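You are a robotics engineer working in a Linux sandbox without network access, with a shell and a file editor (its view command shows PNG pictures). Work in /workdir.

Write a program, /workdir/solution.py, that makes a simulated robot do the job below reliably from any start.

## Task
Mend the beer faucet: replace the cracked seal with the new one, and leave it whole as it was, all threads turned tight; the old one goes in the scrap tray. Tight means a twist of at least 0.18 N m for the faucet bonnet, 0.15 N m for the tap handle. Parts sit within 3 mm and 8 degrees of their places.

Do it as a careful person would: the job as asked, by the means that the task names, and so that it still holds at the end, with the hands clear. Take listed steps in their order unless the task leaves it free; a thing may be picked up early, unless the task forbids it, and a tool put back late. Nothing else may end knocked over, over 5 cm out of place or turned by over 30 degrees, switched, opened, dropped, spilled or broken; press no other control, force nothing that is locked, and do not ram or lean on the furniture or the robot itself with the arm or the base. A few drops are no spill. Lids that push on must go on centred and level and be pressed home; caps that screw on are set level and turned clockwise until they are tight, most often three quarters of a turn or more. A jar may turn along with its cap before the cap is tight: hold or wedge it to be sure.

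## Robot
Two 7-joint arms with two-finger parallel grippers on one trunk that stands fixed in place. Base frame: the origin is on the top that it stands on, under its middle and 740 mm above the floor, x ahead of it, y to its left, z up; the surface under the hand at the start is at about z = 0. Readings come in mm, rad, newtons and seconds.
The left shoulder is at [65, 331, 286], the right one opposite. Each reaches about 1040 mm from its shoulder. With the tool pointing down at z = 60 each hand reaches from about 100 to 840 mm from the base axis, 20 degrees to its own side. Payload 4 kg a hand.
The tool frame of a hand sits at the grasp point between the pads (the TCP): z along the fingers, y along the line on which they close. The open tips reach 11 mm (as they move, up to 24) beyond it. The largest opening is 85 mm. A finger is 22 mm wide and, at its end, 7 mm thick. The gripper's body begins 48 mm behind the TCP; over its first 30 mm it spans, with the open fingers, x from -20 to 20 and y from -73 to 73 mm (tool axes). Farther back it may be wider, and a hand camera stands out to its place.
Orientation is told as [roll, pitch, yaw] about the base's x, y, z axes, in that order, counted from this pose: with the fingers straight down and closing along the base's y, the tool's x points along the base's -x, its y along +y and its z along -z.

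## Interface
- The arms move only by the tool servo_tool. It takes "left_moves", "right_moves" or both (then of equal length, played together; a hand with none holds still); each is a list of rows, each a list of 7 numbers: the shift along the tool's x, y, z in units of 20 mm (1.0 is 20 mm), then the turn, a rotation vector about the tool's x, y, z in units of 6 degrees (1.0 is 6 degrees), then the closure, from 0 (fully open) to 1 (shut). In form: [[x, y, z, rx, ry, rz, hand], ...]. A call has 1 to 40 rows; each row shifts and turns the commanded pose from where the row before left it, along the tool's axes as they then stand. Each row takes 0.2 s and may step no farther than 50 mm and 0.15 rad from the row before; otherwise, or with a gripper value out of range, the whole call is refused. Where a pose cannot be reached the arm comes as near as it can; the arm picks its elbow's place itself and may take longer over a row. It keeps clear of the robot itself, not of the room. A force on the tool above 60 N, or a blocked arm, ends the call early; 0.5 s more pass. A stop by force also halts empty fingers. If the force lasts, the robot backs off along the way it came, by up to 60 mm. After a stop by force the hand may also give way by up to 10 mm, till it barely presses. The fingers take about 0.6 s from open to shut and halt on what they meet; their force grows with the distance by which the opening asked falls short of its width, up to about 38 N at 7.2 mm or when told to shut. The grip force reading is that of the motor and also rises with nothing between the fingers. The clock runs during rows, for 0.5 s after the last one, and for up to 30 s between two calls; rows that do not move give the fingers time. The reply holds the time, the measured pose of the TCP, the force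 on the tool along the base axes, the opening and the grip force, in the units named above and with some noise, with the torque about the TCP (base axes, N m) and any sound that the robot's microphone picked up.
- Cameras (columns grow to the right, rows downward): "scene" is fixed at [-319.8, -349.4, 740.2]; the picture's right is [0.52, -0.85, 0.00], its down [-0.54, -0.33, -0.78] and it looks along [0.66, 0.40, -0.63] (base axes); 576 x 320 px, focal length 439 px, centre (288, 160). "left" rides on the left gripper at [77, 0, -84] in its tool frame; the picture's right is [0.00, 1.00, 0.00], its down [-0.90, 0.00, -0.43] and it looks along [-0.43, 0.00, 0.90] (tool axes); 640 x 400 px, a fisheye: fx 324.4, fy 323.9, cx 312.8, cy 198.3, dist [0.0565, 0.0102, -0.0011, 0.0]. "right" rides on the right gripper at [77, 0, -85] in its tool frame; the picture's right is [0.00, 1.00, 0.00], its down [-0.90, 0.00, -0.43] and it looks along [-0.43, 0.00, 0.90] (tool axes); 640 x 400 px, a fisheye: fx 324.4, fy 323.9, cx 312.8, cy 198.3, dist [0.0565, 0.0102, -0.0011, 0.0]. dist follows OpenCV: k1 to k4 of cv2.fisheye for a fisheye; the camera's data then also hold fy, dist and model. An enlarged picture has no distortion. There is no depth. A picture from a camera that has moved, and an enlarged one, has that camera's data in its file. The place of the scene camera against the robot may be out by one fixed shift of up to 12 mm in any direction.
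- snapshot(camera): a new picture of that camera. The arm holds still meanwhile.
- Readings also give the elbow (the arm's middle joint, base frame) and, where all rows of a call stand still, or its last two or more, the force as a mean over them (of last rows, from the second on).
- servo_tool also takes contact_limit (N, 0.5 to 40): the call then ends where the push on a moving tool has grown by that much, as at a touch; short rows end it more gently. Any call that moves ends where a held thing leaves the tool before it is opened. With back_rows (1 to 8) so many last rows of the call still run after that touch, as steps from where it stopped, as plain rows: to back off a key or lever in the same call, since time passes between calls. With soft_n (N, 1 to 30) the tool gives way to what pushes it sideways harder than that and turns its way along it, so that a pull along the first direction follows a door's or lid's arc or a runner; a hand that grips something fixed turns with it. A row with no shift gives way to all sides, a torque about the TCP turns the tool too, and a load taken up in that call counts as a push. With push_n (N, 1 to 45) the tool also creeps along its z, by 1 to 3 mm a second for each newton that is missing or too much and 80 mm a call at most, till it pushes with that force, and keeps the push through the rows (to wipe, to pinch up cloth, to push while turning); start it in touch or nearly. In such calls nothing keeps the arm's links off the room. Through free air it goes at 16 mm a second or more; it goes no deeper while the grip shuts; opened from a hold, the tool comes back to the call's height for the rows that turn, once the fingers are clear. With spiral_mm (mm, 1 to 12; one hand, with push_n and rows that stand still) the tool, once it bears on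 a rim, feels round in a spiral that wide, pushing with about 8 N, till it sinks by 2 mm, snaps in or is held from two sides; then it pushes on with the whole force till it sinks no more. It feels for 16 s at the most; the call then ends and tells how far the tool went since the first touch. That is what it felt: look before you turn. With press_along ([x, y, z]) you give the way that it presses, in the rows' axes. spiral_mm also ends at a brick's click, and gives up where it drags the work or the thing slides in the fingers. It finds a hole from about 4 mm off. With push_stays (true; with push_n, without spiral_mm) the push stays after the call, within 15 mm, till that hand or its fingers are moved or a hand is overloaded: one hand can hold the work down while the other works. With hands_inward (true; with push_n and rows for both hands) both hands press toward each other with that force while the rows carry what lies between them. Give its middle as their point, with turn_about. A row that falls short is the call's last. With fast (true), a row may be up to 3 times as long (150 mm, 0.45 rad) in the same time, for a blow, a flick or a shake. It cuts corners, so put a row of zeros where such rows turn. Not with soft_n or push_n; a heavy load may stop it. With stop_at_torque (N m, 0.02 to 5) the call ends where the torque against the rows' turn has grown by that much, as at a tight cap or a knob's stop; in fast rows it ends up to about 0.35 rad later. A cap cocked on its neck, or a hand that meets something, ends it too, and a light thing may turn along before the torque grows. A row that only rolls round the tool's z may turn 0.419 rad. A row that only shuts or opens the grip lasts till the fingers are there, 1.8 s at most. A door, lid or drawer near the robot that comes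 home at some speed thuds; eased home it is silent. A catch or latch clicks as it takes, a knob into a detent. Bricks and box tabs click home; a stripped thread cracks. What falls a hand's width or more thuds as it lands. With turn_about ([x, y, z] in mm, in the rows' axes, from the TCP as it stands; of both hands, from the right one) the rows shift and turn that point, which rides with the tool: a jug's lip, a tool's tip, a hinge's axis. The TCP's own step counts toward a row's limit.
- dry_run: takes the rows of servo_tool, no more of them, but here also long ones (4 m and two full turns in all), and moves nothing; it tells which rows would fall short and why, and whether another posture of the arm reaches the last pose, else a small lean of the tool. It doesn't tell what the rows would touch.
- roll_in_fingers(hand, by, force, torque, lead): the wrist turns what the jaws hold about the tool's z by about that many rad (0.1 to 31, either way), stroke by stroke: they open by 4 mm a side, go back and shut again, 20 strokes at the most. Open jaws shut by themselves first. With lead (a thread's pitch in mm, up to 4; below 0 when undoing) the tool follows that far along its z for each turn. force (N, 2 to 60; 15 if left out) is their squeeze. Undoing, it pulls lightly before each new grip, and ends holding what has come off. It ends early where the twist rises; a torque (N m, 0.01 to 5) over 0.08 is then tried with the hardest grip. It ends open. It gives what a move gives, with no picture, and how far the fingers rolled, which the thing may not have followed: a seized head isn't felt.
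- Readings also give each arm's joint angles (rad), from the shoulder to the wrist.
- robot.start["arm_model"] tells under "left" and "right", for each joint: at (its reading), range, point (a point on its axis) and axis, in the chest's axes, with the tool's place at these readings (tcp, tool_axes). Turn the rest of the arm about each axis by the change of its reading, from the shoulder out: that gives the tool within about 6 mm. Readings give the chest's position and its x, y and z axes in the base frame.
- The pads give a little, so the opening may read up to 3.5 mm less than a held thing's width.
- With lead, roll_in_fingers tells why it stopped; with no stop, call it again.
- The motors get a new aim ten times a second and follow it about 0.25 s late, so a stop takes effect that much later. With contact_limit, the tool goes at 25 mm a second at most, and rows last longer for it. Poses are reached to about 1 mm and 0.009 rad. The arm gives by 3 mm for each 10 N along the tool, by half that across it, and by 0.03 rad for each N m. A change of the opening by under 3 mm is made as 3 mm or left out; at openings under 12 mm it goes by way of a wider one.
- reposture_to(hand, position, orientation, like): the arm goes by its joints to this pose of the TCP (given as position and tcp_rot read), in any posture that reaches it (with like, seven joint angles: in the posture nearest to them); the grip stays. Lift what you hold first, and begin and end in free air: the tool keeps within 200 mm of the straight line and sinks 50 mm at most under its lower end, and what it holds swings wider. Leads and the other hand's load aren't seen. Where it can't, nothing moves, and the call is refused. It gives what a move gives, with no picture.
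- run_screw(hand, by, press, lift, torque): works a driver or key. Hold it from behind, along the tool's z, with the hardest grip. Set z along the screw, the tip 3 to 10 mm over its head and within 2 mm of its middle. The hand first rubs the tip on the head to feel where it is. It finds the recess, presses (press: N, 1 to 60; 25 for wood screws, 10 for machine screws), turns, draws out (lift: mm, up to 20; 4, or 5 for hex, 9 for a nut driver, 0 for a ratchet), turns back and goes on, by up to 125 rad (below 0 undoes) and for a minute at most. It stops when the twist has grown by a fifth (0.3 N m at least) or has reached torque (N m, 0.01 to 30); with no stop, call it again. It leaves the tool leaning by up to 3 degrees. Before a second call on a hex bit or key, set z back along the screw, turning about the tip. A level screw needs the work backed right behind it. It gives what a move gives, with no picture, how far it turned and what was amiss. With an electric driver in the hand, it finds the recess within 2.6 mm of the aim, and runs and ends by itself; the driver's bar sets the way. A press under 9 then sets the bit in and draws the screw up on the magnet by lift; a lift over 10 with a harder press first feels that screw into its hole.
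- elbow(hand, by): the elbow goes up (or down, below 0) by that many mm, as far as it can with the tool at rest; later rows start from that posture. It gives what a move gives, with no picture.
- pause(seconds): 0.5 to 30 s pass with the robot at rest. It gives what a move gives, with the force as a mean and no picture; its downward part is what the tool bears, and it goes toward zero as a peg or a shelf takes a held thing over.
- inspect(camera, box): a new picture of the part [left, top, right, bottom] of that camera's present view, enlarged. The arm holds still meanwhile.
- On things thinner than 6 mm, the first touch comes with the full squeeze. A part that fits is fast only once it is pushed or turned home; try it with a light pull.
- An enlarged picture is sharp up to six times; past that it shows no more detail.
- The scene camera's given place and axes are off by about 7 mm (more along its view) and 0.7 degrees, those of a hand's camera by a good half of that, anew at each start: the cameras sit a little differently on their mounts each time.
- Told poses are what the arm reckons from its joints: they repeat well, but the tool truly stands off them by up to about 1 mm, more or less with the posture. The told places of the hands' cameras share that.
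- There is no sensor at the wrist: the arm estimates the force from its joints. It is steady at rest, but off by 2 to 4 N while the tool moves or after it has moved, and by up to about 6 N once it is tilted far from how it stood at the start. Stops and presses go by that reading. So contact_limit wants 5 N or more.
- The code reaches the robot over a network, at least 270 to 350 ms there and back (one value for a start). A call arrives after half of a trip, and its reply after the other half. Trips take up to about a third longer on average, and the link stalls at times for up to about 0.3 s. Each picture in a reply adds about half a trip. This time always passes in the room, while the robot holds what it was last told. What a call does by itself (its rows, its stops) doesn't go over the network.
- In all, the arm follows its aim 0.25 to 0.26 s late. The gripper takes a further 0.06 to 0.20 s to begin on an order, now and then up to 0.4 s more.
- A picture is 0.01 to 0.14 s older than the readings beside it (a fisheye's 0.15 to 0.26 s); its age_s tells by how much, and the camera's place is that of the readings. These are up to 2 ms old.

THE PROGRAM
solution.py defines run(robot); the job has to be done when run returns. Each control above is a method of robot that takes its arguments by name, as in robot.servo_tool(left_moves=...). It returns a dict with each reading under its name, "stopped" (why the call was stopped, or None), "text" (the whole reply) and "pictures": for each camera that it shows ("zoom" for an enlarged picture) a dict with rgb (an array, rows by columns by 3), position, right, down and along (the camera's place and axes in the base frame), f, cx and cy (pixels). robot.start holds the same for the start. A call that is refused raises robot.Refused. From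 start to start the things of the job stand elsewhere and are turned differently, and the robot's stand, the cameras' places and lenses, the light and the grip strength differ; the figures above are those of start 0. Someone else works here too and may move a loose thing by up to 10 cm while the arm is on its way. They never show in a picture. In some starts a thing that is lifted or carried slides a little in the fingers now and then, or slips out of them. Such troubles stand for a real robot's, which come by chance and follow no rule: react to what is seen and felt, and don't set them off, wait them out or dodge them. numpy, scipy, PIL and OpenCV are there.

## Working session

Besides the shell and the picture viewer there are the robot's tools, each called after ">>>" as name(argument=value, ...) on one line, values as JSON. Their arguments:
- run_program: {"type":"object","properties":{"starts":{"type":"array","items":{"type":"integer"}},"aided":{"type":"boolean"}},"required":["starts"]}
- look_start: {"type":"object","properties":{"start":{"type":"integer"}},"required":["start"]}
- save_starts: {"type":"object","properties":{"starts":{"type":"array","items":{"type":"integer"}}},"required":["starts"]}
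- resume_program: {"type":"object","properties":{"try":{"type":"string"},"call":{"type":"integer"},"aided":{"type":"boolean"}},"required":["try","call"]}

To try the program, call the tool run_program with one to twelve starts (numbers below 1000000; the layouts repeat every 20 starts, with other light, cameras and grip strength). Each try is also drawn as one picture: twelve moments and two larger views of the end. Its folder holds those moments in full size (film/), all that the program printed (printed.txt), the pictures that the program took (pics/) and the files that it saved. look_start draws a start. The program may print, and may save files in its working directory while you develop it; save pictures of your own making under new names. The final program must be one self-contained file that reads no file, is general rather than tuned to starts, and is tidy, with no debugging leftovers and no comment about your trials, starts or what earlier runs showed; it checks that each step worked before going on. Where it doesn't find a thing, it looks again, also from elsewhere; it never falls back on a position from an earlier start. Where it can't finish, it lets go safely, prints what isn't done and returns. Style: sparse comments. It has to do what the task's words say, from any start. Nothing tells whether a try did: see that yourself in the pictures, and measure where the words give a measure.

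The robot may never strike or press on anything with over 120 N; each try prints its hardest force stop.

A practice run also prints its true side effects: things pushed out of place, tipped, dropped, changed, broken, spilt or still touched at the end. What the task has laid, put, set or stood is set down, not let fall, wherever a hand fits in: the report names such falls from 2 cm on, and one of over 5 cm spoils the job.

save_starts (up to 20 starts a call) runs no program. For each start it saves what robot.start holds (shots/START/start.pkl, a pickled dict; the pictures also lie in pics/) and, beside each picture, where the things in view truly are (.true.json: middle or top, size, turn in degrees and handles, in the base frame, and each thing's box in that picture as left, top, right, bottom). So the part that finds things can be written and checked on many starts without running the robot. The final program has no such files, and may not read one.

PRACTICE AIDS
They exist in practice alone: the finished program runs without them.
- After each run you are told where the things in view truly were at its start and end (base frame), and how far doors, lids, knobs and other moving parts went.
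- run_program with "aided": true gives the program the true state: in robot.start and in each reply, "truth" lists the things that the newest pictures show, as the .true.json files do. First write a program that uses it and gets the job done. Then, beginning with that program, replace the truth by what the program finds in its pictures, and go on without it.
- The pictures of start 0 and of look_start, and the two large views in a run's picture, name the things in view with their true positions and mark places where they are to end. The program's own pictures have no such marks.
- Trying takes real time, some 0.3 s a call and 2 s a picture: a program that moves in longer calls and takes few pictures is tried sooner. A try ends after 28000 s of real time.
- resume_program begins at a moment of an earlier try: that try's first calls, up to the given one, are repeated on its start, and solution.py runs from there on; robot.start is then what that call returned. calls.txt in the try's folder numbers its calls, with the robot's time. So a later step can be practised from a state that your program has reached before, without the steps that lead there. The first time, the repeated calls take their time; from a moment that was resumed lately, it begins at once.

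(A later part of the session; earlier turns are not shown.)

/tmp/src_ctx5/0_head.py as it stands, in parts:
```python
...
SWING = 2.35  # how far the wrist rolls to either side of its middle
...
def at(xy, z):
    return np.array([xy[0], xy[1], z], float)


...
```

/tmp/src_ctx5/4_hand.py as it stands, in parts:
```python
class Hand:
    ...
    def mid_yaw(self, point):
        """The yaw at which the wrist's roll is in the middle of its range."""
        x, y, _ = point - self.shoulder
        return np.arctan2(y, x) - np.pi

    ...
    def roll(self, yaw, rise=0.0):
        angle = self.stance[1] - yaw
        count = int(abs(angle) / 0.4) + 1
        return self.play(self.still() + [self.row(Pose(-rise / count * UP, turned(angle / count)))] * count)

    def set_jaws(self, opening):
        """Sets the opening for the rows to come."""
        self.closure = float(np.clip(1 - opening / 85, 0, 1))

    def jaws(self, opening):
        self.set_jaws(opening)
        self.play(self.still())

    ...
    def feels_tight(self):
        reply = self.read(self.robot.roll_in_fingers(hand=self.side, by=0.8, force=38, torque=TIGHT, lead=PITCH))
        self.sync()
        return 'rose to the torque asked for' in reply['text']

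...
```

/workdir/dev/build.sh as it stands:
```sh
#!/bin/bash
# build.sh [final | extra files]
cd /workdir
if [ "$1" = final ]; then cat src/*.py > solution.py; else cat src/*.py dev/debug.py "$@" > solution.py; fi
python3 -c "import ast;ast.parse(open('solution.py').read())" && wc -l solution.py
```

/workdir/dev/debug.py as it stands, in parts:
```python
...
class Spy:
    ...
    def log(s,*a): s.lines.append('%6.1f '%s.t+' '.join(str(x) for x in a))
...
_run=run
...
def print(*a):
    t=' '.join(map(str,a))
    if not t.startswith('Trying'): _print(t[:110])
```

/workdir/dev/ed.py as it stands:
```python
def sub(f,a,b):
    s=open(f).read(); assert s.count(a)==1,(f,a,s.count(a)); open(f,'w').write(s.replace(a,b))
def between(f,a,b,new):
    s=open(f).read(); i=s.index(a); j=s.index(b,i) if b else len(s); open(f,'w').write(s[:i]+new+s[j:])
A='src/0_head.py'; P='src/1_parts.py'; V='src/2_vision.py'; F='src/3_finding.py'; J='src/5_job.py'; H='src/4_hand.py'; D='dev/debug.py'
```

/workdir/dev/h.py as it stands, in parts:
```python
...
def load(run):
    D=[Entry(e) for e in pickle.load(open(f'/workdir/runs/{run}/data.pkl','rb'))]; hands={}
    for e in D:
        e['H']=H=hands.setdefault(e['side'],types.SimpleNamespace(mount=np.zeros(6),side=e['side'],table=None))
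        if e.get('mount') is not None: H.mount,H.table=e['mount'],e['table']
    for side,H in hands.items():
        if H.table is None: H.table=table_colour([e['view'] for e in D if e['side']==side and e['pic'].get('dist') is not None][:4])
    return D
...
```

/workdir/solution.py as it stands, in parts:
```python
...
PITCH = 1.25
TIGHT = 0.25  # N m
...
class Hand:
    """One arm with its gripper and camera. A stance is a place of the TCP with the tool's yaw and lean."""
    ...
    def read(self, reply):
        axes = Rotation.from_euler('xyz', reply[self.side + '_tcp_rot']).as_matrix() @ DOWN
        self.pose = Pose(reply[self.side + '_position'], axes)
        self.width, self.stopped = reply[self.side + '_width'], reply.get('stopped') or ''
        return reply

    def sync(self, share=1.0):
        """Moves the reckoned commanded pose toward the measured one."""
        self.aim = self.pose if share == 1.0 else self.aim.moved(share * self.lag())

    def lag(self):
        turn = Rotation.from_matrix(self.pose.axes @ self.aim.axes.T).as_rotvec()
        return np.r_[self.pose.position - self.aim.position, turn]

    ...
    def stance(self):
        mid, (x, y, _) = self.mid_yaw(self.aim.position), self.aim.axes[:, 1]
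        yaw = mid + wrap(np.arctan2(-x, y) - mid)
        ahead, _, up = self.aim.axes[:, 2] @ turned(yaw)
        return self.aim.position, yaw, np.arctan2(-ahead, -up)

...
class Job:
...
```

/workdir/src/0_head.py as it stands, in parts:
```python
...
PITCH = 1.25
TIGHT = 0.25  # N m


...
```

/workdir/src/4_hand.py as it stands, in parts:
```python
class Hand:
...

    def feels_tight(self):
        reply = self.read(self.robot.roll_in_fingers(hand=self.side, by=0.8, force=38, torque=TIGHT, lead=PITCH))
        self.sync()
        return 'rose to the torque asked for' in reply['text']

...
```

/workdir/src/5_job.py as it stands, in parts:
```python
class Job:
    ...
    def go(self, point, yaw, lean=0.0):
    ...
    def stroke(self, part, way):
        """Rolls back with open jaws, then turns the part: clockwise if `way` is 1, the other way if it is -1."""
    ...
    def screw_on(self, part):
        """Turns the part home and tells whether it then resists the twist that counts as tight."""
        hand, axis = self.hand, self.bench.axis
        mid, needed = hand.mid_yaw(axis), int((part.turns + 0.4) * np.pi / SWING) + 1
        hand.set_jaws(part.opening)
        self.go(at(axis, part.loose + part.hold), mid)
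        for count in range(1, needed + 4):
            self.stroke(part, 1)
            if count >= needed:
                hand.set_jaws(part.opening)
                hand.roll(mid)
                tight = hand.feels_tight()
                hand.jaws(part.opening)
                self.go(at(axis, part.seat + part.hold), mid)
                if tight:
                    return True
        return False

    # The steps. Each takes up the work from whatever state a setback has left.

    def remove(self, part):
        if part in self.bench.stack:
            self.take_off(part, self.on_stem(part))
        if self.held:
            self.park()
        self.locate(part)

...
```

```bash
cd /workdir; python3 - <<'E'
import json,glob
f=sorted(glob.glob('shots/*/pics/*.true.json'))[0]
print(f); print(json.dumps(json.load(open(f)))[:900])
E
cat > dev/exp_tight.py <<'E'
def EXPERIMENT(spy):
    play=Hand.play; ft=Hand.feels_tight; so=Job.screw_on; to=Job.take_off; st={'on':None}
    def ang():
        return ' '.join('%s %s z%s'%(n[:9],spy.truth[n].get('yaw',spy.truth[n].get('turn')),spy.truth[n]['centre'][2]) for n in ('tap handle','faucet bonnet') if n in spy.truth)
    def p2(h,rows,**k):
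        r=play(h,rows,**k)
        if st['on']: spy.log('ANG',st['on'],'yaw %.0f'%np.degrees(h.stance[1]),'lag %.4f'%h.lag()[5],'w%.1f'%h.width,ang())
        return r
    def f2(h):
        reply=h.read(h.robot.roll_in_fingers(hand=h.side,by=0.8,force=38,torque=TIGHT,lead=PITCH)); h.sync()
        spy.log('ANG roll',ang(),[l for l in reply['text'].split('\n') if not l.startswith(('left','right','chest','time_s','stops so','truth'))])
        return 'rose to the torque asked for' in reply['text']
    def s2(job,part):
        st['on']=part.name
        try: return so(job,part)
        finally: st['on']=None
    def t2(job,part,foot):
        st['on']='off '+part.name if part.turns else None
        try: return to(job,part,foot)
        finally: st['on']=None
    Hand.play=p2; Hand.feels_tight=f2; Job.screw_on=s2; Job.take_off=t2
    _run(spy)
E
cp solution.py /tmp/final_v1.py; dev/build.sh dev/exp_tight.py
```

```text
shots/0/pics/000_left.true.json
{"time_s": 0.0, "things": [{"name": "new seal", "centre": [149.0, -122.0, 5.0], "size": [18.0, 18.0, 9.0], "yaw": 135.0, "tilt": 0, "foot_top_z": [0.0, 9.0], "box": [87, 7, 104, 23]}, {"name": "brass ferrule", "centre": [223.0, 40.0, 96.0], "size": [21.0, 21.0, 12.0], "yaw": -90.0, "tilt": 0, "foot_top_z": [90.0, 102.0], "box": [170, 40, 180, 60]}, {"name": "faucet bonnet", "centre": [223.0, 40.0, 77.0], "size": [30.0, 30.0, 26.0], "yaw": -90.0, "tilt": 0, "foot_top_z": [64.0, 90.0], "box": [164, 36, 193, 64]}, {"name": "tap handle", "centre": [223.0, 40.0, 136.0], "size": [27.0, 27.0, 68.0], "yaw": -90.0, "tilt": 0, "foot_top_z": [102.0, 170.0], "box": [126, 32, 179, 67]}, {"name": "scrap", "top": [294.0, 171.0, 4.0], "size": [104.0, 79.0], "yaw": -88.0}, {"name": "peg block", "centre": [270.0, -150.0, 12.0], "size": [50.0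, 170.0, 23.0], "yaw": -90.0, "tilt": 0, "foot_top_z": [0.0, 23.0
1463 solution.py
```

>>> run_program(starts=[2,0], aided=true)

```text
start 2: the program ran to its end; ended at 701 s after 306 calls; force stops 0; side effects: none; picture: runs/024_start2/film.png
truly, at the start (base frame, mm): new seal middle [403.0, 67.0, 5.0], turned 86.0 degrees; brass ferrule middle [340.0, 77.0, 96.0], turned -180.0 degrees; faucet bonnet middle [340.0, 77.0, 77.0], turned -180.0 degrees; tap handle middle [340.0, 77.0, 136.0], turned -180.0 degrees; scrap top [506.0, 88.0, 4.0], turned -153.0 degrees; faucet leaflet middle [424.0, -208.0, 133.0], turned -172.0 degrees; scrap tray middle [506.0, 88.0, 11.0], turned -153.0 degrees; peg block middle [150.0, 30.0, 12.0], turned -180.0 degrees; long brown tile middle [655.0, -28.0, 6.0], turned -180.0 degrees; short white tile middle [625.0, 105.0, 6.0], turned -90.0 degrees; short black tile middle [670.0, 30.0, 6.0], turned -180.0 degrees
truly, at the end (base frame, mm): new seal middle [340.0, 76.0, 73.0], turned 51.0 degrees; friction ring middle [341.0, 76.0, 82.0], turned 177.0 degrees; brass ferrule middle [340.0, 77.0, 96.0], turned 50.0 degrees; faucet bonnet middle [340.0, 77.0, 77.0], turned -24.0 degrees; tap handle middle [340.0, 77.0, 136.0], turned -175.0 degrees; cracked seal middle [505.0, 88.0, 9.0], turned 163.0 degrees; scrap top [506.0, 88.0, 4.0], turned -153.0 degrees; wiring chart middle [370.0, -506.0, 133.0], turned 0.0 degrees
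The faucet is mended.

start 0: the program ran to its end; ended at 693 s after 303 calls; force stops 0; side effects: none; picture: runs/024_start0/film.png
truly, at the start (base frame, mm): new seal middle [149.0, -122.0, 5.0], turned 135.0 degrees; brass ferrule middle [223.0, 40.0, 96.0], turned -90.0 degrees; faucet bonnet middle [223.0, 40.0, 77.0], turned -90.0 degrees; tap handle middle [223.0, 40.0, 136.0], turned -90.0 degrees; scrap top [294.0, 171.0, 4.0], turned -88.0 degrees; peg block middle [270.0, -150.0, 12.0], turned -90.0 degrees; faucet leaflet middle [518.0, 111.0, 133.0], turned -99.0 degrees; scrap tray middle [294.0, 171.0, 11.0], turned -88.0 degrees; long brown tile middle [328.0, 355.0, 6.0], turned -90.0 degrees; short white tile middle [195.0, 325.0, 6.0], turned 0.0 degrees; short black tile middle [270.0, 370.0, 6.0], turned -90.0 degrees; small teal tile middle [190.0, 384.0, 6.0], turned -90.0 degrees
truly, at the end (base frame, mm): friction ring middle [224.0, 39.0, 82.0], turned -67.0 degrees; brass ferrule middle [223.0, 40.0, 96.0], turned 141.0 degrees; faucet bonnet middle [223.0, 40.0, 77.0], turned -84.0 degrees; tap handle middle [223.0, 40.0, 136.0], turned -99.0 degrees; cracked seal middle [294.0, 169.0, 9.0], turned -27.0 degrees; scrap top [294.0, 171.0, 4.0], turned -88.0 degrees; mosaic sample middle [449.0, 640.0, 77.0], turned -90.0 degrees; square black tile middle [305.0, 455.0, 6.0], turned -90.0 degrees
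The faucet is mended.
```

```bash
cd /workdir; for r in 024_start2 024_start0; do echo == $r; grep -E "ANG|SETBACK|hold|put_on" runs/$r/log.txt | grep -v "ferrule\|seal\|ring" | sed 's/faucet bo/B/; s/tap handl/H/; s/ANG//; s/\.0 / /g' | cut -c1-260; done
```

```text
== 024_start2
  97.3  off handle yaw -222 lag 0.0038 w40 H -180 z136 B -180 z77.0
 100.7  off handle yaw -222 lag 0.0028 w40 H -180 z136 B -180 z77.0
 103.4  off handle yaw -357 lag -0.0042 w40 H -180 z136 B -180 z77.0
 108.4  off handle yaw -87 lag -0.0091 w26.6 H 89 z137 B 88 z78.0
 113.9  off handle yaw -357 lag -0.0062 w40.3 H 89 z137 B 89 z78.0
 118.7  off handle yaw -87 lag -0.0180 w26.6 H -3 z138 B -4 z79.0
 124.2  off handle yaw -357 lag -0.0032 w40.3 H -2 z138 B -4 z79.0
 129  off handle yaw -87 lag -0.0011 w27.4 H -93 z139 B -95 z80.0
 134  off handle yaw -357 lag -0.0033 w40.7 H -93 z139 B -95 z80.0
 139  off handle yaw -87 lag 0.0010 w27.4 H 177 z140 B 174 z81.0
 140.8  off handle yaw -87 lag 0.0030 w27.4 H 177 z140 B 174 z81.0
 141.8  off handle yaw -87 lag 0.0029 w27.4 H 177 z140 B 174 z81.0
 146.9  off handle yaw -357 lag -0.0072 w40.7 H 177 z140 B 174 z81.0
 152.1  off handle yaw -87 lag -0.0011 w27.4 H 87 z141 B 51 z81.0
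 153.7  off handle yaw -87 lag -0.0031 w27.4 H 87 z141 B 51 z81.0
 154.7  off handle yaw -87 lag -0.0031 w26.6 H 87 z141 B 51 z81.0
 159.6  off handle yaw -357 lag 0.0008 w40.3 H 87 z141 B 51 z81.0
 164.2  off handle yaw -87 lag -0.0011 w26.6 H -1 z141 B 51 z81.0
 166.1  off handle yaw -87 lag -0.0061 w26.6 H -2 z150 B 51 z81.0
 166.1 hold handle ->  grip P([ 0.1  0.  57. ] z[ 0. -0. -1.]) w26.6 at [341.5  78.4 150. ] true [341.0, 78.0, 150.0] t2 #16
 167.7  off handle yaw -87 lag -0.0061 w26.6 H -2 z165 B 51 z81.0
 220.4  off bonnet yaw -222 lag 0.0018 w43.6 H -117 z34 B 51 z81.0
 224.1  off bonnet yaw -222 lag 0.0013 w43.6 H -117 z34 B 51 z81.0
 226.8  off bonnet yaw -357 lag -0.0062 w43.6 H -117 z34 B 51 z81.0
 231.6  off bonnet yaw -87 lag -0.0011 w29.2 H -117 z34 B -41 z82.0
 233.5  off bonnet yaw -87 lag -0.0061 w29.2 H -117 z34 B -41 z90.0
 233.5 hold bonnet ->  grip P([ 1.5  0.  31. ] z[-0.01 -0.   -1.  ]) w29.2 at [340.6  78.4  92.3] true [341.0, 78.0, 90.0] t1 #26
 236.8  off bonnet yaw -87 lag -0.0061 w29.2 H -117 z34 B -41 z145.0
 412.6 hold bonnet ->  grip P([ 0.1  0.  30.9] z[ 0.01 -0.   -1.  ]) w29.2 at [335.4 -56.1  13.1] true [335.0, -57.0, 13.0] t0 #60
 425.7 put_on bonnet ->  tcp [339.6  77.8  99. ] #61
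 427  bonnet yaw -222 lag -0.0002 w43.2 H -117 z34 B 4 z81.0
 430.1  bonnet yaw -87 lag 0.0029 w43.2 H -117 z34 B 4 z81.0
 434.8  bonnet yaw -357 lag -0.0082 w29.5 H -117 z34 B 95 z80.0
 440.3  bonnet yaw -87 lag 0.0029 w43.6 H -117 z34 B 95 z80.0
 444.9  bonnet yaw -357 lag -0.0042 w29.5 H -117 z34 B -174 z79.0
 450.5  bonnet yaw -87 lag -0.0011 w43.6 H -117 z34 B -174 z79.0
 455.3  bonnet yaw -357 lag -0.0062 w29.2 H -117 z34 B -82 z78.0
 460.8  bonnet yaw -87 lag 0.0029 w43.2 H -117 z34 B -82 z78.0
 465.6  bonnet yaw -357 lag -0.0082 w28.8 H -117 z34 B 16 z77.0
 471.2  bonnet yaw -87 lag 0.0009 w43.6 H -117 z34 B 16 z77.0
 475.8  bonnet yaw -357 lag -0.0012 w29.2 H -117 z34 B -21 z77.0
 479.2  bonnet yaw -222 lag 0.0038 w43.2 H -117 z34 B -21 z77.0
 494.5  roll H -117 z34 B -22 z77 ['fingers rolled: 0.803', 'strokes: 2']
 495.5  bonnet yaw -267 lag 0.0000 w43.2 H -117 z34 B -22 z77.0
 499  bonnet yaw -222 lag -0.0052 w43.2 H -117 z34 B -22 z77.0
 502.1  bonnet yaw -87 lag -0.0011 w43.2 H -117 z34 B -22 z77.0
 506.8  bonnet yaw -357 lag 0.0008 w29.5 H -117 z34 B -23 z77.0
 509.6  bonnet yaw -222 lag 0.0008 w43.2 H -117 z34 B -23 z77.0
 516.9  roll H -117 z34 B -23 z77 ['fingers rolled: 0.803', 'strokes: 1']
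 517.9  bonnet yaw -268 lag 0.0000 w43.2 H -117 z34 B -23 z77.0
 521.5  bonnet yaw -222 lag -0.0032 w43.2 H -117 z34 B -23 z77.0
 524.4  bonnet yaw -87 lag 0.0079 w43.2 H -117 z34 B -23 z77.0
 529.2  bonnet yaw -357 lag 0.0038 w29.5 H -117 z34 B -24 z77.0
 532.3  bonnet yaw -222 lag 0.0038 w43.2 H -117 z34 B -24 z77.0
 544.6  roll H -117 z34 B -24 z77 ['fingers rolled: 0.0', 'strokes: 2', 'stopped: the twist at the wrist rose to the torque asked for']
 545.7  bonnet yaw -221 lag 0.0000 w43.6 H -117 z34 B -24 z77.0
 546.9  bonnet yaw -222 lag 0.0038 w43.6 H -117 z34 B -24 z77.0
 587.1 hold handle ->  grip P([-0.5  0.  56.7] z[-0. -0. -1.]) w26.6 at [383.8 191.2  34. ] true [383.0, 191.0, 34.0] t1 #70
 596 put_on handle ->  tcp [340.7  76.7 163.5] #71
 597.4  handle yaw -222 lag -0.0032 w40.3 H -135 z141 B -24 z77.0
 600.3  handle yaw -87 lag 0.0029 w40.3 H -135 z141 B -24 z77.0
 604.9  handle yaw -357 lag -0.0083 w26.3 H -43 z140 B -24 z77.0
 610.6  handle yaw -87 lag -0.0011 w40.3 H -43 z140 B -24 z77.0
 615.3  handle yaw -357 lag -0.0063 w25.9 H 48 z139 B -24 z77.0
 621  handle yaw -87 lag 0.0009 w40.3 H 47 z139 B -24 z77.0
 625.7  handle yaw -357 lag -0.0013 w25.9 H 138 z138 B -24 z77.0
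 631.3  handle yaw -87 lag 0.0059 w40.3 H 138 z138 B -24 z77.0
 635.9  handle yaw -357 lag -0.0013 w25.9 H -131 z137 B -24 z77.0
 641.3  handle yaw -87 lag -0.0021 w40.3 H -132 z137 B -24 z77.0
 646  handle yaw -357 lag -0.0023 w25.9 H -42 z136 B -24 z77.0
 652.2  handle yaw -87 lag -0.0011 w40.3 H -42 z136 B -24 z77.0
 656.8  handle yaw -357 lag 0.0128 w26.3 H -175 z136 B -24 z77.0
 659.6  handle yaw -222 lag 0.0068 w40.3 H -175 z136 B -24 z77.0
 672.6  roll H -175 z136 B -24 z77 ['fingers rolled: 0.0', 'strokes: 2', 'stopped: the twist at the wrist rose to the torque asked for']
 674.2  handle yaw -221 lag 0.0000 w41.8 H -175 z136 B -24 z77.0
 675.4  handle yaw -222 lag 0.0018 w41.8 H -175 z136 B -24 z77.0
== 024_start0
  98  off handle yaw -241 lag -0.0017 w40.4 H -90 z136 B -90 z77.0
 101.4  off handle yaw -241 lag 0.0007 w40.4 H -90 z136 B -90 z77.0
 104.7  off handle yaw -375 lag -0.0037 w40.4 H -90 z136 B -90 z77.0
 110.5  off handle yaw -106 lag -0.0095 w27.6 H 172 z137 B 171 z78.0
 115.9  off handle yaw -375 lag -0.0057 w40.4 H 172 z137 B 171 z78.0
 121.7  off handle yaw -106 lag -0.0095 w26.4 H 72 z138 B 70 z79.0
 127.5  off handle yaw -375 lag -0.0017 w40.4 H 72 z138 B 70 z79.0
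 133.3  off handle yaw -106 lag 0.0015 w26.8 H -19 z139 B -21 z80.0
 138.7  off handle yaw -375 lag -0.0037 w40.8 H -19 z139 B -21 z80.0
 144.6  off handle yaw -106 lag 0.0035 w26.8 H -109 z140 B -112 z81.0
 146.1  off handle yaw -106 lag 0.0045 w26.8 H -109 z140 B -112 z81.0
 147.1  off handle yaw -106 lag 0.0025 w26.8 H -109 z140 B -112 z81.0
 152.5  off handle yaw -375 lag -0.0077 w40.8 H -109 z140 B -112 z81.0
 158.1  off handle yaw -106 lag -0.0005 w26.8 H 160 z141 B 142 z81.0
 159.8  off handle yaw -106 lag -0.0015 w26.8 H 160 z141 B 142 z81.0
 160.8  off handle yaw -106 lag -0.0035 w26.8 H 161 z141 B 142 z81.0
 166.1  off handle yaw -375 lag -0.0037 w40.8 H 161 z141 B 142 z81.0
 171.9  off handle yaw -106 lag -0.0005 w26.8 H 70 z141 B 142 z81.0
 173.8  off handle yaw -106 lag -0.0035 w26.8 H 70 z150 B 142 z81.0
 173.8 hold handle ->  grip P([-1. -0. 57.] z[ 0.01  0.   -1.  ]) w26.8 at [222.6  39.8 149.9] true [223.0, 40.0, 150.0] t0 #16
 175.4  off handle yaw -106 lag -0.0035 w26.8 H 70 z165 B 142 z81.0
 226.7  off bonnet yaw -241 lag -0.0037 w43.6 H -53 z34 B 142 z81.0
 230.3  off bonnet yaw -241 lag 0.0002 w43.6 H -53 z34 B 142 z81.0
 233.2  off bonnet yaw -375 lag 0.0013 w43.6 H -53 z34 B 142 z81.0
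 238.7  off bonnet yaw -106 lag 0.0085 w29.2 H -53 z34 B 51 z82.0
 240.6  off bonnet yaw -106 lag 0.0045 w29.2 H -53 z34 B 51 z90.0
 240.6 hold bonnet ->  grip P([-0.3 -0.  31. ] z[-0.  0. -1.]) w29.2 at [222.1  39.2  90.3] true [222.0, 39.0, 90.0] t0 #26
 243.8  off bonnet yaw -106 lag 0.0045 w29.2 H -53 z34 B 51 z147.0
 386.2 SETBACK pick the bonnet is not as it was last seen
 436.6 hold bonnet ->  grip P([ 0.5  0.  30.5] z[-0. -0. -1.]) w29.6 at [382.8  96.8  13.8] true [384.0, 97.0, 13.0] t0 #65
 450.1 put_on bonnet ->  tcp [223.4  39.6  99.4] #66
 451.4  bonnet yaw -241 lag 0.0043 w43.6 H -53 z34 B -60 z81.0
 454.5  bonnet yaw -106 lag 0.0035 w43.6 H -53 z34 B -60 z81.0
 459.9  bonnet yaw -375 lag -0.0037 w29.2 H -53 z34 B 31 z80.0
 465.3  bonnet yaw -106 lag 0.0035 w43.2 H -53 z34 B 31 z80.0
 470.7  bonnet yaw -375 lag -0.0007 w29.2 H -53 z34 B 121 z79.0
 476.2  bonnet yaw -106 lag 0.0015 w43.2 H -53 z34 B 121 z79.0
 481.6  bonnet yaw -375 lag -0.0057 w29.2 H -53 z34 B -148 z78.0
 487  bonnet yaw -106 lag -0.0005 w43.2 H -53 z34 B -149 z78.0
 492.2  bonnet yaw -375 lag -0.0057 w29.2 H -53 z34 B -58 z77.0
 497.7  bonnet yaw -106 lag -0.0005 w43.2 H -53 z34 B -58 z77.0
 503.1  bonnet yaw -375 lag 0.0063 w29.2 H -53 z34 B -83 z77.0
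 506.1  bonnet yaw -241 lag 0.0023 w43.2 H -53 z34 B -83 z77.0
 526.7  roll H -53 z34 B -83 z77 ['fingers rolled: 0.0', 'strokes: 3', 'stopped: the twist at the wrist rose to the torque asked for']
 527.8  bonnet yaw -248 lag 0.0000 w44 H -53 z34 B -83 z77.0
 529  bonnet yaw -241 lag -0.0047 w44 H -53 z34 B -83 z77.0
 568.1 hold handle ->  grip P([ 0.4 -0.  57.3] z[ 0.  0. -1.]) w26.4 at [123.  -28.1  34. ] true [124.0, -28.0, 34.0] t1 #75
 576.7 put_on handle ->  tcp [222.5  41.  164. ] #76
 578  handle yaw -241 lag 0.0003 w40.8 H -63 z141 B -83 z77.0
 581.3  handle yaw -106 lag 0.0015 w40.8 H -63 z141 B -83 z77.0
 586.9  handle yaw -375 lag -0.0037 w26.4 H 28 z140 B -83 z77.0
 592.7  handle yaw -106 lag -0.0025 w40.4 H 28 z140 B -83 z77.0
 598.2  handle yaw -375 lag -0.0037 w26.4 H 119 z139 B -83 z77.0
 604  handle yaw -106 lag -0.0025 w40.4 H 119 z139 B -83 z77.0
 609.4  handle yaw -375 lag -0.0077 w26 H -151 z138 B -83 z77.0
 614.9  handle yaw -106 lag 0.0015 w40.4 H -151 z138 B -83 z77.0
 620.5  handle yaw -375 lag -0.0077 w26 H -61 z137 B -83 z77.0
 626.1  handle yaw -106 lag -0.0005 w40.4 H -60 z137 B -83 z77.0
 631.6  handle yaw -375 lag -0.0087 w26.4 H 30 z136 B -83 z77.0
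 637.5  handle yaw -106 lag 0.0065 w40.4 H 30 z136 B -83 z77.0
 643  handle yaw -375 lag 0.0243 w27.2 H -98 z136 B -83 z77.0
 646.1  handle yaw -241 lag 0.0003 w40.8 H -98 z136 B -84 z77.0
 666.4  roll H -99 z136 B -84 z77 ['fingers rolled: 0.0', 'strokes: 3', 'stopped: the twist at the wrist rose to the torque asked for']
 667.5  handle yaw -237 lag -0.0010 w39.6 H -99 z136 B -84 z77.0
 668.7  handle yaw -241 lag 0.0043 w39.6 H -99 z136 B -84 z77.0
```

```bash
cd /workdir; for r in runs/01[6-9]* runs/02*; do if [ -f $r/log.txt ]; then echo -n "$(basename $r): "; grep -E "feels_tight|ANG roll" $r/log.txt | sed -E 's/.*-> (True|False).*/\1/; s/.*rose to.*/True/; s/.*ANG roll.*/False/' | cut -c1 | tr -d '\n'; echo; else echo "$(basename $r): n=$(grep -c roll_in $r/calls.txt)"; fi; done | paste -sd' ' | fold -w 200; grep -h "finger_force" -r runs/023_start120/calls.txt | head -2; head -c 600 runs/023_start120/calls.txt
```

```text
016_start0: TTTT 016_start12: TTTT 016_start14: TTTT 016_start16: TTTT 016_start2:  016_start5: TTTT 017_start17:  017_start18:  017_start19: TTTT 017_start2:  017_start3:  017_start8:  018_start17:  
018_start18: TT 018_start19:  018_start2: TTTT 018_start3:  018_start8:  019_start17:  019_start18: TTTT 019_start19: TTTT 019_start2:  019_start3: TTTT 019_start8:  020_start13:  020_start17:  020_st
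art2: TT 020_start4:  020_start6:  020_start8:  021_start10: TTTT 021_start13: TTTT 021_start2: TTTT 021_start4:  021_start8:  022_start1: TTTT 022_start12: TT 022_start15: TTTT 022_start5: TTTT 022_s
tart7: TT 022_start9:  023_start120: n=2 023_start121: n=2 023_start122: n=2 023_start123: n=2 023_start124: n=2 023_start125: n=2 024_start0: TT 024_start2: FFTT
1 1.1 s servo_tool
2 2.3 s servo_tool
3 11.0 s reposture_to
4 19.1 s reposture_to
5 24.5 s servo_tool
6 25.8 s servo_tool
7 26.2 s snapshot
8 28.2 s servo_tool
9 28.7 s snapshot
10 30.6 s servo_tool
11 31.0 s snapshot
12 33.1 s servo_tool
13 33.5 s snapshot
14 35.5 s servo_tool
15 35.8 s snapshot
16 37.8 s servo_tool
17 38.2 s snapshot
18 47.8 s servo_tool
19 48.9 s dry_run
20 49.9 s dry_run
21 51.0 s dry_run
22 52.1 s dry_run
23 56.6 s servo_tool
24 57.9 s servo_tool
25 58.2 s snapshot
26 60.3 s servo_tool
27 60.6 s snapshot
28 62.8 s servo_tool
29 63.2 s snapshot
30 65.4 s servo_tool
31 65.8
```

```bash
cd /workdir; python3 - <<'E'
exec(open('dev/ed.py').read())
sub(A,"TIGHT = 0.25  # N m\n","TWISTS = (0.25, 0.25, 0.22, 0.2, 0.2)  # N m, asked of a thread in successive checks\n")
sub(H,'''    def feels_tight(self):
        reply = self.read(self.robot.roll_in_fingers(hand=self.side, by=0.8, force=38, torque=TIGHT, lead=PITCH))
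''','''    def feels_tight(self, twist):
        reply = self.read(self.robot.roll_in_fingers(hand=self.side, by=0.8, force=38, torque=twist, lead=PITCH))
''')
between(J,"        mid, needed = hand.mid_yaw(axis), int((part.turns","    # The steps.",'''        mid = hand.mid_yaw(axis)
        hand.set_jaws(part.opening)
        self.go(at(axis, part.loose + part.hold), mid)
        for _ in range(int((part.turns + 0.4) * np.pi / SWING)):
            self.stroke(part, 1)
        for twist in TWISTS:
            self.stroke(part, 1)
            hand.set_jaws(part.opening)
            hand.roll(mid)
            tight = hand.feels_tight(twist)
            hand.jaws(part.opening)
            self.go(at(axis, part.seat + part.hold), mid)
            if tight:
                return True
        return False

''')
E
sed -n '/def screw_on/,/def remove/p' src/5_job.py; cat dev/sb.sh; dev/build.sh
```

```text
    def screw_on(self, part):
        """Turns the part home and tells whether it then resists the twist that counts as tight."""
        hand, axis = self.hand, self.bench.axis
        mid = hand.mid_yaw(axis)
        hand.set_jaws(part.opening)
        self.go(at(axis, part.loose + part.hold), mid)
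        for _ in range(int((part.turns + 0.4) * np.pi / SWING)):
            self.stroke(part, 1)
        for twist in TWISTS:
            self.stroke(part, 1)
            hand.set_jaws(part.opening)
            hand.roll(mid)
            tight = hand.feels_tight(twist)
            hand.jaws(part.opening)
            self.go(at(axis, part.seat + part.hold), mid)
            if tight:
                return True
        return False

    # The steps. Each takes up the work from whatever state a setback has left.

    def remove(self, part):
#!/bin/bash
for f in runs/$1*/log.txt; do echo "## $f"; grep "SETBACK\|DROP\|REFUSED\|Traceback" $f | awk '{t=$1; $1=""; if($0==p){n++}else{if(p)print t0,p,"x"n; p=$0;n=1;t0=t}} END{print t0,p,"x"n}' | sed 's/SETBACK //; s/ x1$//' | cut -c1-90 | head -${2:-9}; done
1442 solution.py
```

>>> run_program(starts=[26,27,28,29,30,31,32,33,34,35,36,37], aided=true)

```text
start 26: the program ran to its end; ended at 660 s after 276 calls; force stops 0; side effects: none; picture: runs/025_start26/film.png
truly, at the start (base frame, mm): new seal middle [180.0, -85.0, 5.0], turned -71.0 degrees; brass ferrule middle [223.0, 40.0, 96.0], turned -90.0 degrees; faucet bonnet middle [223.0, 40.0, 77.0], turned -90.0 degrees; tap handle middle [223.0, 40.0, 136.0], turned -90.0 degrees; scrap top [280.0, 192.0, 4.0], turned -77.0 degrees; faucet leaflet middle [502.0, -33.0, 133.0], turned -81.0 degrees; peg block middle [270.0, -150.0, 12.0], turned -90.0 degrees; scrap tray middle [280.0, 192.0, 11.0], turned -77.0 degrees; long brown tile middle [328.0, 355.0, 6.0], turned -90.0 degrees; short white tile middle [195.0, 325.0, 6.0], turned 0.0 degrees; short black tile middle [270.0, 370.0, 6.0], turned -90.0 degrees
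truly, at the end (base frame, mm): new seal middle [223.0, 41.0, 73.0], turned -98.0 degrees; brass ferrule middle [223.0, 39.0, 96.0], turned 132.0 degrees; faucet bonnet middle [223.0, 40.0, 77.0], turned -122.0 degrees; tap handle middle [223.0, 40.0, 136.0], turned -102.0 degrees; cracked seal middle [280.0, 189.0, 9.0], turned -135.0 degrees; scrap top [280.0, 192.0, 4.0], turned -77.0 degrees; mosaic sample middle [449.0, 640.0, 77.0], turned -90.0 degrees; square black tile middle [305.0, 455.0, 6.0], turned -90.0 degrees
The faucet is mended.

start 27: the program ran to its end; ended at 644 s after 276 calls; force stops 0; side effects: none; picture: runs/025_start27/film.png
truly, at the start (base frame, mm): new seal middle [307.0, -84.0, 5.0], turned -76.0 degrees; brass ferrule middle [340.0, 77.0, 96.0], turned 180.0 degrees; faucet bonnet middle [340.0, 77.0, 77.0], turned 180.0 degrees; tap handle middle [340.0, 77.0, 136.0], turned -180.0 degrees; scrap top [428.0, 190.0, 4.0], turned -167.0 degrees; faucet leaflet middle [477.0, -242.0, 133.0], turned 175.0 degrees; scrap tray middle [428.0, 190.0, 11.0], turned -167.0 degrees
truly, at the end (base frame, mm): new seal middle [341.0, 78.0, 73.0], turned -81.0 degrees; brass ferrule middle [340.0, 76.0, 96.0], turned 50.0 degrees; faucet bonnet middle [340.0, 77.0, 77.0], turned 165.0 degrees; tap handle middle [340.0, 77.0, 136.0], turned 154.0 degrees; cracked seal middle [430.0, 189.0, 9.0], turned -139.0 degrees; scrap top [428.0, 190.0, 4.0], turned -167.0 degrees; wiring chart middle [370.0, -506.0, 133.0], turned 0.0 degrees
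The faucet is mended.

start 28: the program ran to its end; ended at 701 s after 301 calls; force stops 0; side effects: none; picture: runs/025_start28/film.png
truly, at the start (base frame, mm): new seal middle [43.0, -111.0, 5.0], turned 61.0 degrees; brass ferrule middle [173.0, -10.0, 96.0], turned -90.0 degrees; faucet bonnet middle [173.0, -10.0, 77.0], turned -90.0 degrees; tap handle middle [173.0, -10.0, 136.0], turned -90.0 degrees; scrap top [209.0, 174.0, 4.0], turned -102.0 degrees; faucet leaflet middle [484.0, -82.0, 133.0], turned -88.0 degrees; peg block middle [220.0, -200.0, 12.0], turned -90.0 degrees; scrap tray middle [209.0, 174.0, 11.0], turned -102.0 degrees
truly, at the end (base frame, mm): new seal middle [174.0, -11.0, 73.0], turned 63.0 degrees; friction ring middle [173.0, -11.0, 82.0], turned -93.0 degrees; brass ferrule middle [173.0, -11.0, 96.0], turned 138.0 degrees; faucet bonnet middle [173.0, -10.0, 77.0], turned -109.0 degrees; tap handle middle [173.0, -10.0, 136.0], turned -108.0 degrees; cracked seal middle [210.0, 171.0, 9.0], turned -38.0 degrees; scrap top [209.0, 174.0, 4.0], turned -102.0 degrees; mosaic sample middle [399.0, 590.0, 77.0], turned -90.0 degrees
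The faucet is mended.

start 29: the program ran to its end; ended at 712 s after 301 calls; force stops 0; side effects: none; picture: runs/025_start29/film.png
truly, at the start (base frame, mm): new seal middle [253.0, -86.0, 5.0], turned 114.0 degrees; brass ferrule middle [223.0, 40.0, 96.0], turned -90.0 degrees; faucet bonnet middle [223.0, 40.0, 77.0], turned -90.0 degrees; tap handle middle [223.0, 40.0, 136.0], turned -90.0 degrees; scrap top [123.0, 86.0, 4.0], turned -112.0 degrees; faucet leaflet middle [521.0, 23.0, 133.0], turned -91.0 degrees; peg block middle [270.0, -150.0, 12.0], turned -90.0 degrees
truly, at the end (base frame, mm): new seal middle [223.0, 41.0, 73.0], turned 98.0 degrees; brass ferrule middle [224.0, 40.0, 96.0], turned 29.0 degrees; faucet bonnet middle [223.0, 40.0, 77.0], turned -130.0 degrees; tap handle middle [223.0, 40.0, 136.0], turned -113.0 degrees; cracked seal middle [124.0, 88.0, 9.0], turned -1.0 degrees; scrap top [123.0, 86.0, 4.0], turned -112.0 degrees; mosaic sample middle [449.0, 640.0, 77.0], turned -90.0 degrees; square black tile middle [305.0, 455.0, 6.0], turned -90.0 degrees
The faucet is mended.

start 30: the program ran to its end; ended at 648 s after 275 calls; force stops 0; side effects: none; picture: runs/025_start30/film.png
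truly, at the start (base frame, mm): new seal middle [328.0, 16.0, 5.0], turned -10.0 degrees; faucet bonnet middle [223.0, 40.0, 77.0], turned -90.0 degrees; tap handle middle [223.0, 40.0, 136.0], turned -90.0 degrees; scrap top [283.0, 171.0, 4.0], turned -108.0 degrees; faucet leaflet middle [530.0, 103.0, 133.0], turned -92.0 degrees; peg block middle [270.0, -150.0, 12.0], turned -90.0 degrees; scrap tray middle [283.0, 171.0, 11.0], turned -108.0 degrees
truly, at the end (base frame, mm): new seal middle [223.0, 41.0, 73.0], turned 40.0 degrees; brass ferrule middle [222.0, 39.0, 96.0], turned 134.0 degrees; faucet bonnet middle [223.0, 40.0, 77.0], turned -114.0 degrees; tap handle middle [223.0, 40.0, 136.0], turned -109.0 degrees; cracked seal middle [283.0, 170.0, 9.0], turned -165.0 degrees; scrap top [283.0, 171.0, 4.0], turned -108.0 degrees; mosaic sample middle [449.0, 640.0, 77.0], turned -90.0 degrees; square black tile middle [305.0, 455.0, 6.0], turned -90.0 degrees
The faucet is mended.

start 31: the program ran to its end; ended at 664 s after 274 calls; force stops 0; side effects: none; picture: runs/025_start31/film.png
truly, at the start (base frame, mm): new seal middle [93.0, 73.0, 5.0], turned -112.0 degrees; brass ferrule middle [223.0, 40.0, 96.0], turned -90.0 degrees; faucet bonnet middle [223.0, 40.0, 77.0], turned -90.0 degrees; tap handle middle [223.0, 40.0, 136.0], turned -90.0 degrees; scrap top [249.0, 215.0, 4.0], turned -95.0 degrees; faucet leaflet middle [554.0, 49.0, 133.0], turned -84.0 degrees; peg block middle [270.0, -150.0, 12.0], turned -90.0 degrees; scrap tray middle [249.0, 215.0, 11.0], turned -95.0 degrees; long brown tile middle [328.0, 355.0, 6.0], turned -90.0 degrees; short white tile middle [195.0, 325.0, 6.0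], turned 0.0 degrees; short black tile middle [270.0, 370.0, 6.0], turned -90.0 degrees
truly, at the end (base frame, mm): new seal middle [223.0, 40.0, 73.0], turned -116.0 degrees; brass ferrule middle [224.0, 40.0, 96.0], turned 132.0 degrees; faucet bonnet middle [223.0, 40.0, 77.0], turned -121.0 degrees; tap handle middle [223.0, 40.0, 136.0], turned -111.0 degrees; cracked seal middle [246.0, 213.0, 9.0], turned -161.0 degrees; scrap top [249.0, 215.0, 4.0], turned -95.0 degrees; mosaic sample middle [449.0, 640.0, 77.0], turned -90.0 degrees; square black tile middle [305.0, 455.0, 6.0], turned -90.0 degrees
The faucet is mended.

start 32: the program ran to its end; ended at 639 s after 273 calls; force stops 0; side effects: none; picture: runs/025_start32/film.png
truly, at the start (base frame, mm): new seal middle [177.0, 66.0, 5.0], turned -51.0 degrees; brass ferrule middle [173.0, -10.0, 96.0], turned -90.0 degrees; faucet bonnet middle [173.0, -10.0, 77.0], turned -90.0 degrees; tap handle middle [173.0, -10.0, 136.0], turned -90.0 degrees; scrap top [218.0, 163.0, 4.0], turned -84.0 degrees; faucet leaflet middle [468.0, 102.0, 133.0], turned -81.0 degrees; long brown tile middle [278.0, 305.0, 6.0], turned -90.0 degrees; scrap tray middle [218.0, 163.0, 11.0], turned -84.0 degrees
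truly, at the end (base frame, mm): new seal middle [173.0, -9.0, 73.0], turned -70.0 degrees; brass ferrule middle [173.0, -10.0, 96.0], turned -162.0 degrees; faucet bonnet middle [173.0, -10.0, 77.0], turned -142.0 degrees; tap handle middle [173.0, -10.0, 136.0], turned -104.0 degrees; cracked seal middle [218.0, 159.0, 9.0], turned -147.0 degrees; scrap top [218.0, 163.0, 4.0], turned -84.0 degrees; mosaic sample middle [399.0, 590.0, 77.0], turned -90.0 degrees
The faucet is mended.

start 33: the program ran to its end; ended at 645 s after 274 calls; force stops 0; side effects: none; picture: runs/025_start33/film.png
truly, at the start (base frame, mm): new seal middle [209.0, -57.0, 5.0], turned 42.0 degrees; brass ferrule middle [340.0, 77.0, 96.0], turned 180.0 degrees; faucet bonnet middle [340.0, 77.0, 77.0], turned 180.0 degrees; tap handle middle [340.0, 77.0, 136.0], turned -180.0 degrees; scrap top [464.0, -17.0, 4.0], turned -178.0 degrees; faucet leaflet middle [380.0, -199.0, 133.0], turned 179.0 degrees
truly, at the end (base frame, mm): new seal middle [340.0, 78.0, 73.0], turned -41.0 degrees; brass ferrule middle [340.0, 78.0, 96.0], turned 49.0 degrees; faucet bonnet middle [340.0, 77.0, 77.0], turned 163.0 degrees; tap handle middle [340.0, 77.0, 136.0], turned 153.0 degrees; cracked seal middle [460.0, -15.0, 9.0], turned -153.0 degrees; scrap top [464.0, -17.0, 4.0], turned -178.0 degrees; wiring chart middle [370.0, -506.0, 133.0], turned 0.0 degrees
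The faucet is mended.

start 34: the program ran to its end; ended at 683 s after 292 calls; force stops 0; side effects: none; picture: runs/025_start34/film.png
truly, at the start (base frame, mm): new seal middle [77.0, -41.0, 5.0], turned 69.0 degrees; brass ferrule middle [223.0, 40.0, 96.0], turned -90.0 degrees; faucet bonnet middle [223.0, 40.0, 77.0], turned -90.0 degrees; tap handle middle [223.0, 40.0, 136.0], turned -90.0 degrees; scrap top [121.0, 144.0, 4.0], turned -51.0 degrees; faucet leaflet middle [516.0, -52.0, 133.0], turned -93.0 degrees; peg block middle [270.0, -150.0, 12.0], turned -90.0 degrees
truly, at the end (base frame, mm): new seal middle [224.0, 40.0, 73.0], turned 137.0 degrees; brass ferrule middle [223.0, 40.0, 96.0], turned 132.0 degrees; faucet bonnet middle [223.0, 40.0, 77.0], turned -111.0 degrees; tap handle middle [223.0, 40.0, 136.0], turned -106.0 degrees; cracked seal middle [124.0, 144.0, 9.0], turned -120.0 degrees; scrap top [121.0, 144.0, 4.0], turned -51.0 degrees; mosaic sample middle [449.0, 640.0, 77.0], turned -90.0 degrees; square black tile middle [305.0, 455.0, 6.0], turned -90.0 degrees
The faucet is mended.

start 35: the program ran to its end; ended at 650 s after 274 calls; force stops 0; side effects: none; picture: runs/025_start35/film.png
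truly, at the start (base frame, mm): new seal middle [335.0, 227.0, 5.0], turned -66.0 degrees; faucet bonnet middle [340.0, 77.0, 77.0], turned -180.0 degrees; tap handle middle [340.0, 77.0, 136.0], turned -180.0 degrees; scrap top [470.0, -13.0, 4.0], turned -164.0 degrees; faucet leaflet middle [369.0, -230.0, 133.0], turned 168.0 degrees
truly, at the end (base frame, mm): new seal middle [340.0, 78.0, 73.0], turned -75.0 degrees; brass ferrule middle [340.0, 77.0, 96.0], turned 49.0 degrees; faucet bonnet middle [340.0, 77.0, 77.0], turned 173.0 degrees; tap handle middle [340.0, 77.0, 136.0], turned -174.0 degrees; cracked seal middle [468.0, -10.0, 9.0], turned -141.0 degrees; scrap top [470.0, -13.0, 4.0], turned -164.0 degrees; wiring chart middle [370.0, -506.0, 133.0], turned 0.0 degrees
The faucet is mended.

start 36: the program ran to its end; ended at 668 s after 300 calls; force stops 0; side effects: none; picture: runs/025_start36/film.png
truly, at the start (base frame, mm): new seal middle [34.0, 83.0, 5.0], turned -132.0 degrees; brass ferrule middle [173.0, -10.0, 96.0], turned -90.0 degrees; faucet bonnet middle [173.0, -10.0, 77.0], turned -90.0 degrees; tap handle middle [173.0, -10.0, 136.0], turned -90.0 degrees; scrap top [275.0, 146.0, 4.0], turned -110.0 degrees; faucet leaflet middle [485.0, -2.0, 133.0], turned -87.0 degrees; long brown tile middle [278.0, 305.0, 6.0], turned -90.0 degrees; scrap tray middle [275.0, 146.0, 11.0], turned -110.0 degrees
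truly, at the end (base frame, mm): new seal middle [173.0, -9.0, 73.0], turned -110.0 degrees; brass ferrule middle [173.0, -10.0, 96.0], turned 137.0 degrees; faucet bonnet middle [173.0, -10.0, 77.0], turned -130.0 degrees; tap handle middle [173.0, -10.0, 136.0], turned -106.0 degrees; cracked seal middle [271.0, 145.0, 9.0], turned -167.0 degrees; scrap top [275.0, 146.0, 4.0], turned -110.0 degrees; mosaic sample middle [399.0, 590.0, 77.0], turned -90.0 degrees
The faucet is mended.

start 37: the program ran to its end; ended at 649 s after 303 calls; force stops 0; side effects: none; picture: runs/025_start37/film.png
truly, at the start (base frame, mm): new seal middle [147.0, -78.0, 5.0], turned 73.0 degrees; brass ferrule middle [173.0, -10.0, 96.0], turned -90.0 degrees; faucet bonnet middle [173.0, -10.0, 77.0], turned -90.0 degrees; tap handle middle [173.0, -10.0, 136.0], turned -90.0 degrees; scrap top [131.0, 117.0, 4.0], turned -96.0 degrees; faucet leaflet middle [482.0, -30.0, 133.0], turned -88.0 degrees; peg block middle [220.0, -200.0, 12.0], turned -90.0 degrees
truly, at the end (base frame, mm): new seal middle [174.0, -10.0, 73.0], turned 80.0 degrees; friction ring middle [173.0, -9.0, 82.0], turned -120.0 degrees; brass ferrule middle [173.0, -11.0, 96.0], turned 132.0 degrees; faucet bonnet middle [173.0, -10.0, 77.0], turned -110.0 degrees; tap handle middle [173.0, -10.0, 136.0], turned -108.0 degrees; cracked seal middle [130.0, 115.0, 9.0], turned -33.0 degrees; scrap top [131.0, 117.0, 4.0], turned -96.0 degrees; mosaic sample middle [399.0, 590.0, 77.0], turned -90.0 degrees
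The faucet is mended.
```

```bash
cd /workdir; dev/sb.sh 025 | grep -v '^ *$' | grep -B1 -v '^##' | grep -v '^--' | grep -v '^  x$'; for r in runs/025*; do echo -n "$(basename $r):"; grep -E "feels_tight" $r/log.txt | sed -E 's/.*-> (True|False).*/\1/' | cut -c1 | tr -d '\n'; echo -n " "; done; echo; grep -h "heard" runs/025*/log.txt | cut -c1-160 | head; head -c 300 solution.py; wc -l solution.py
```

```text
## runs/025_start26/log.txt
## runs/025_start27/log.txt
## runs/025_start28/log.txt
336.6  pick the new seal is not as it was last seen
## runs/025_start29/log.txt
372.5  pick the friction ring is not as it was last seen
## runs/025_start30/log.txt
## runs/025_start31/log.txt
## runs/025_start32/log.txt
## runs/025_start33/log.txt
## runs/025_start34/log.txt
360.8  put_on the new seal had to be gripped anew
## runs/025_start35/log.txt
## runs/025_start36/log.txt
358.2  put_on the new seal had to be gripped anew
## runs/025_start37/log.txt
344.4  pick the friction ring is not as it was last seen
025_start26: T T 025_start27: T T 025_start28: T T 025_start29: T T 025_start30: T T 025_start31: T T 025_start32: T T 025_start33: T T 025_start34: T T 025_start35: T T 025_start36: T T 025_start37: T T 
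"""Replaces the cracked seal of a beer faucet. Lengths are in mm, angles in rad."""
from functools import cached_property

import cv2
import numpy as np
from scipy import ndimage
from scipy.spatial.transform import Rotation

X, Y, UP = np.eye(3)
DOWN = np.diag([-1.0, 1.0, -1.0])
TIP = 24.0  # how fa1442 solution.py
```

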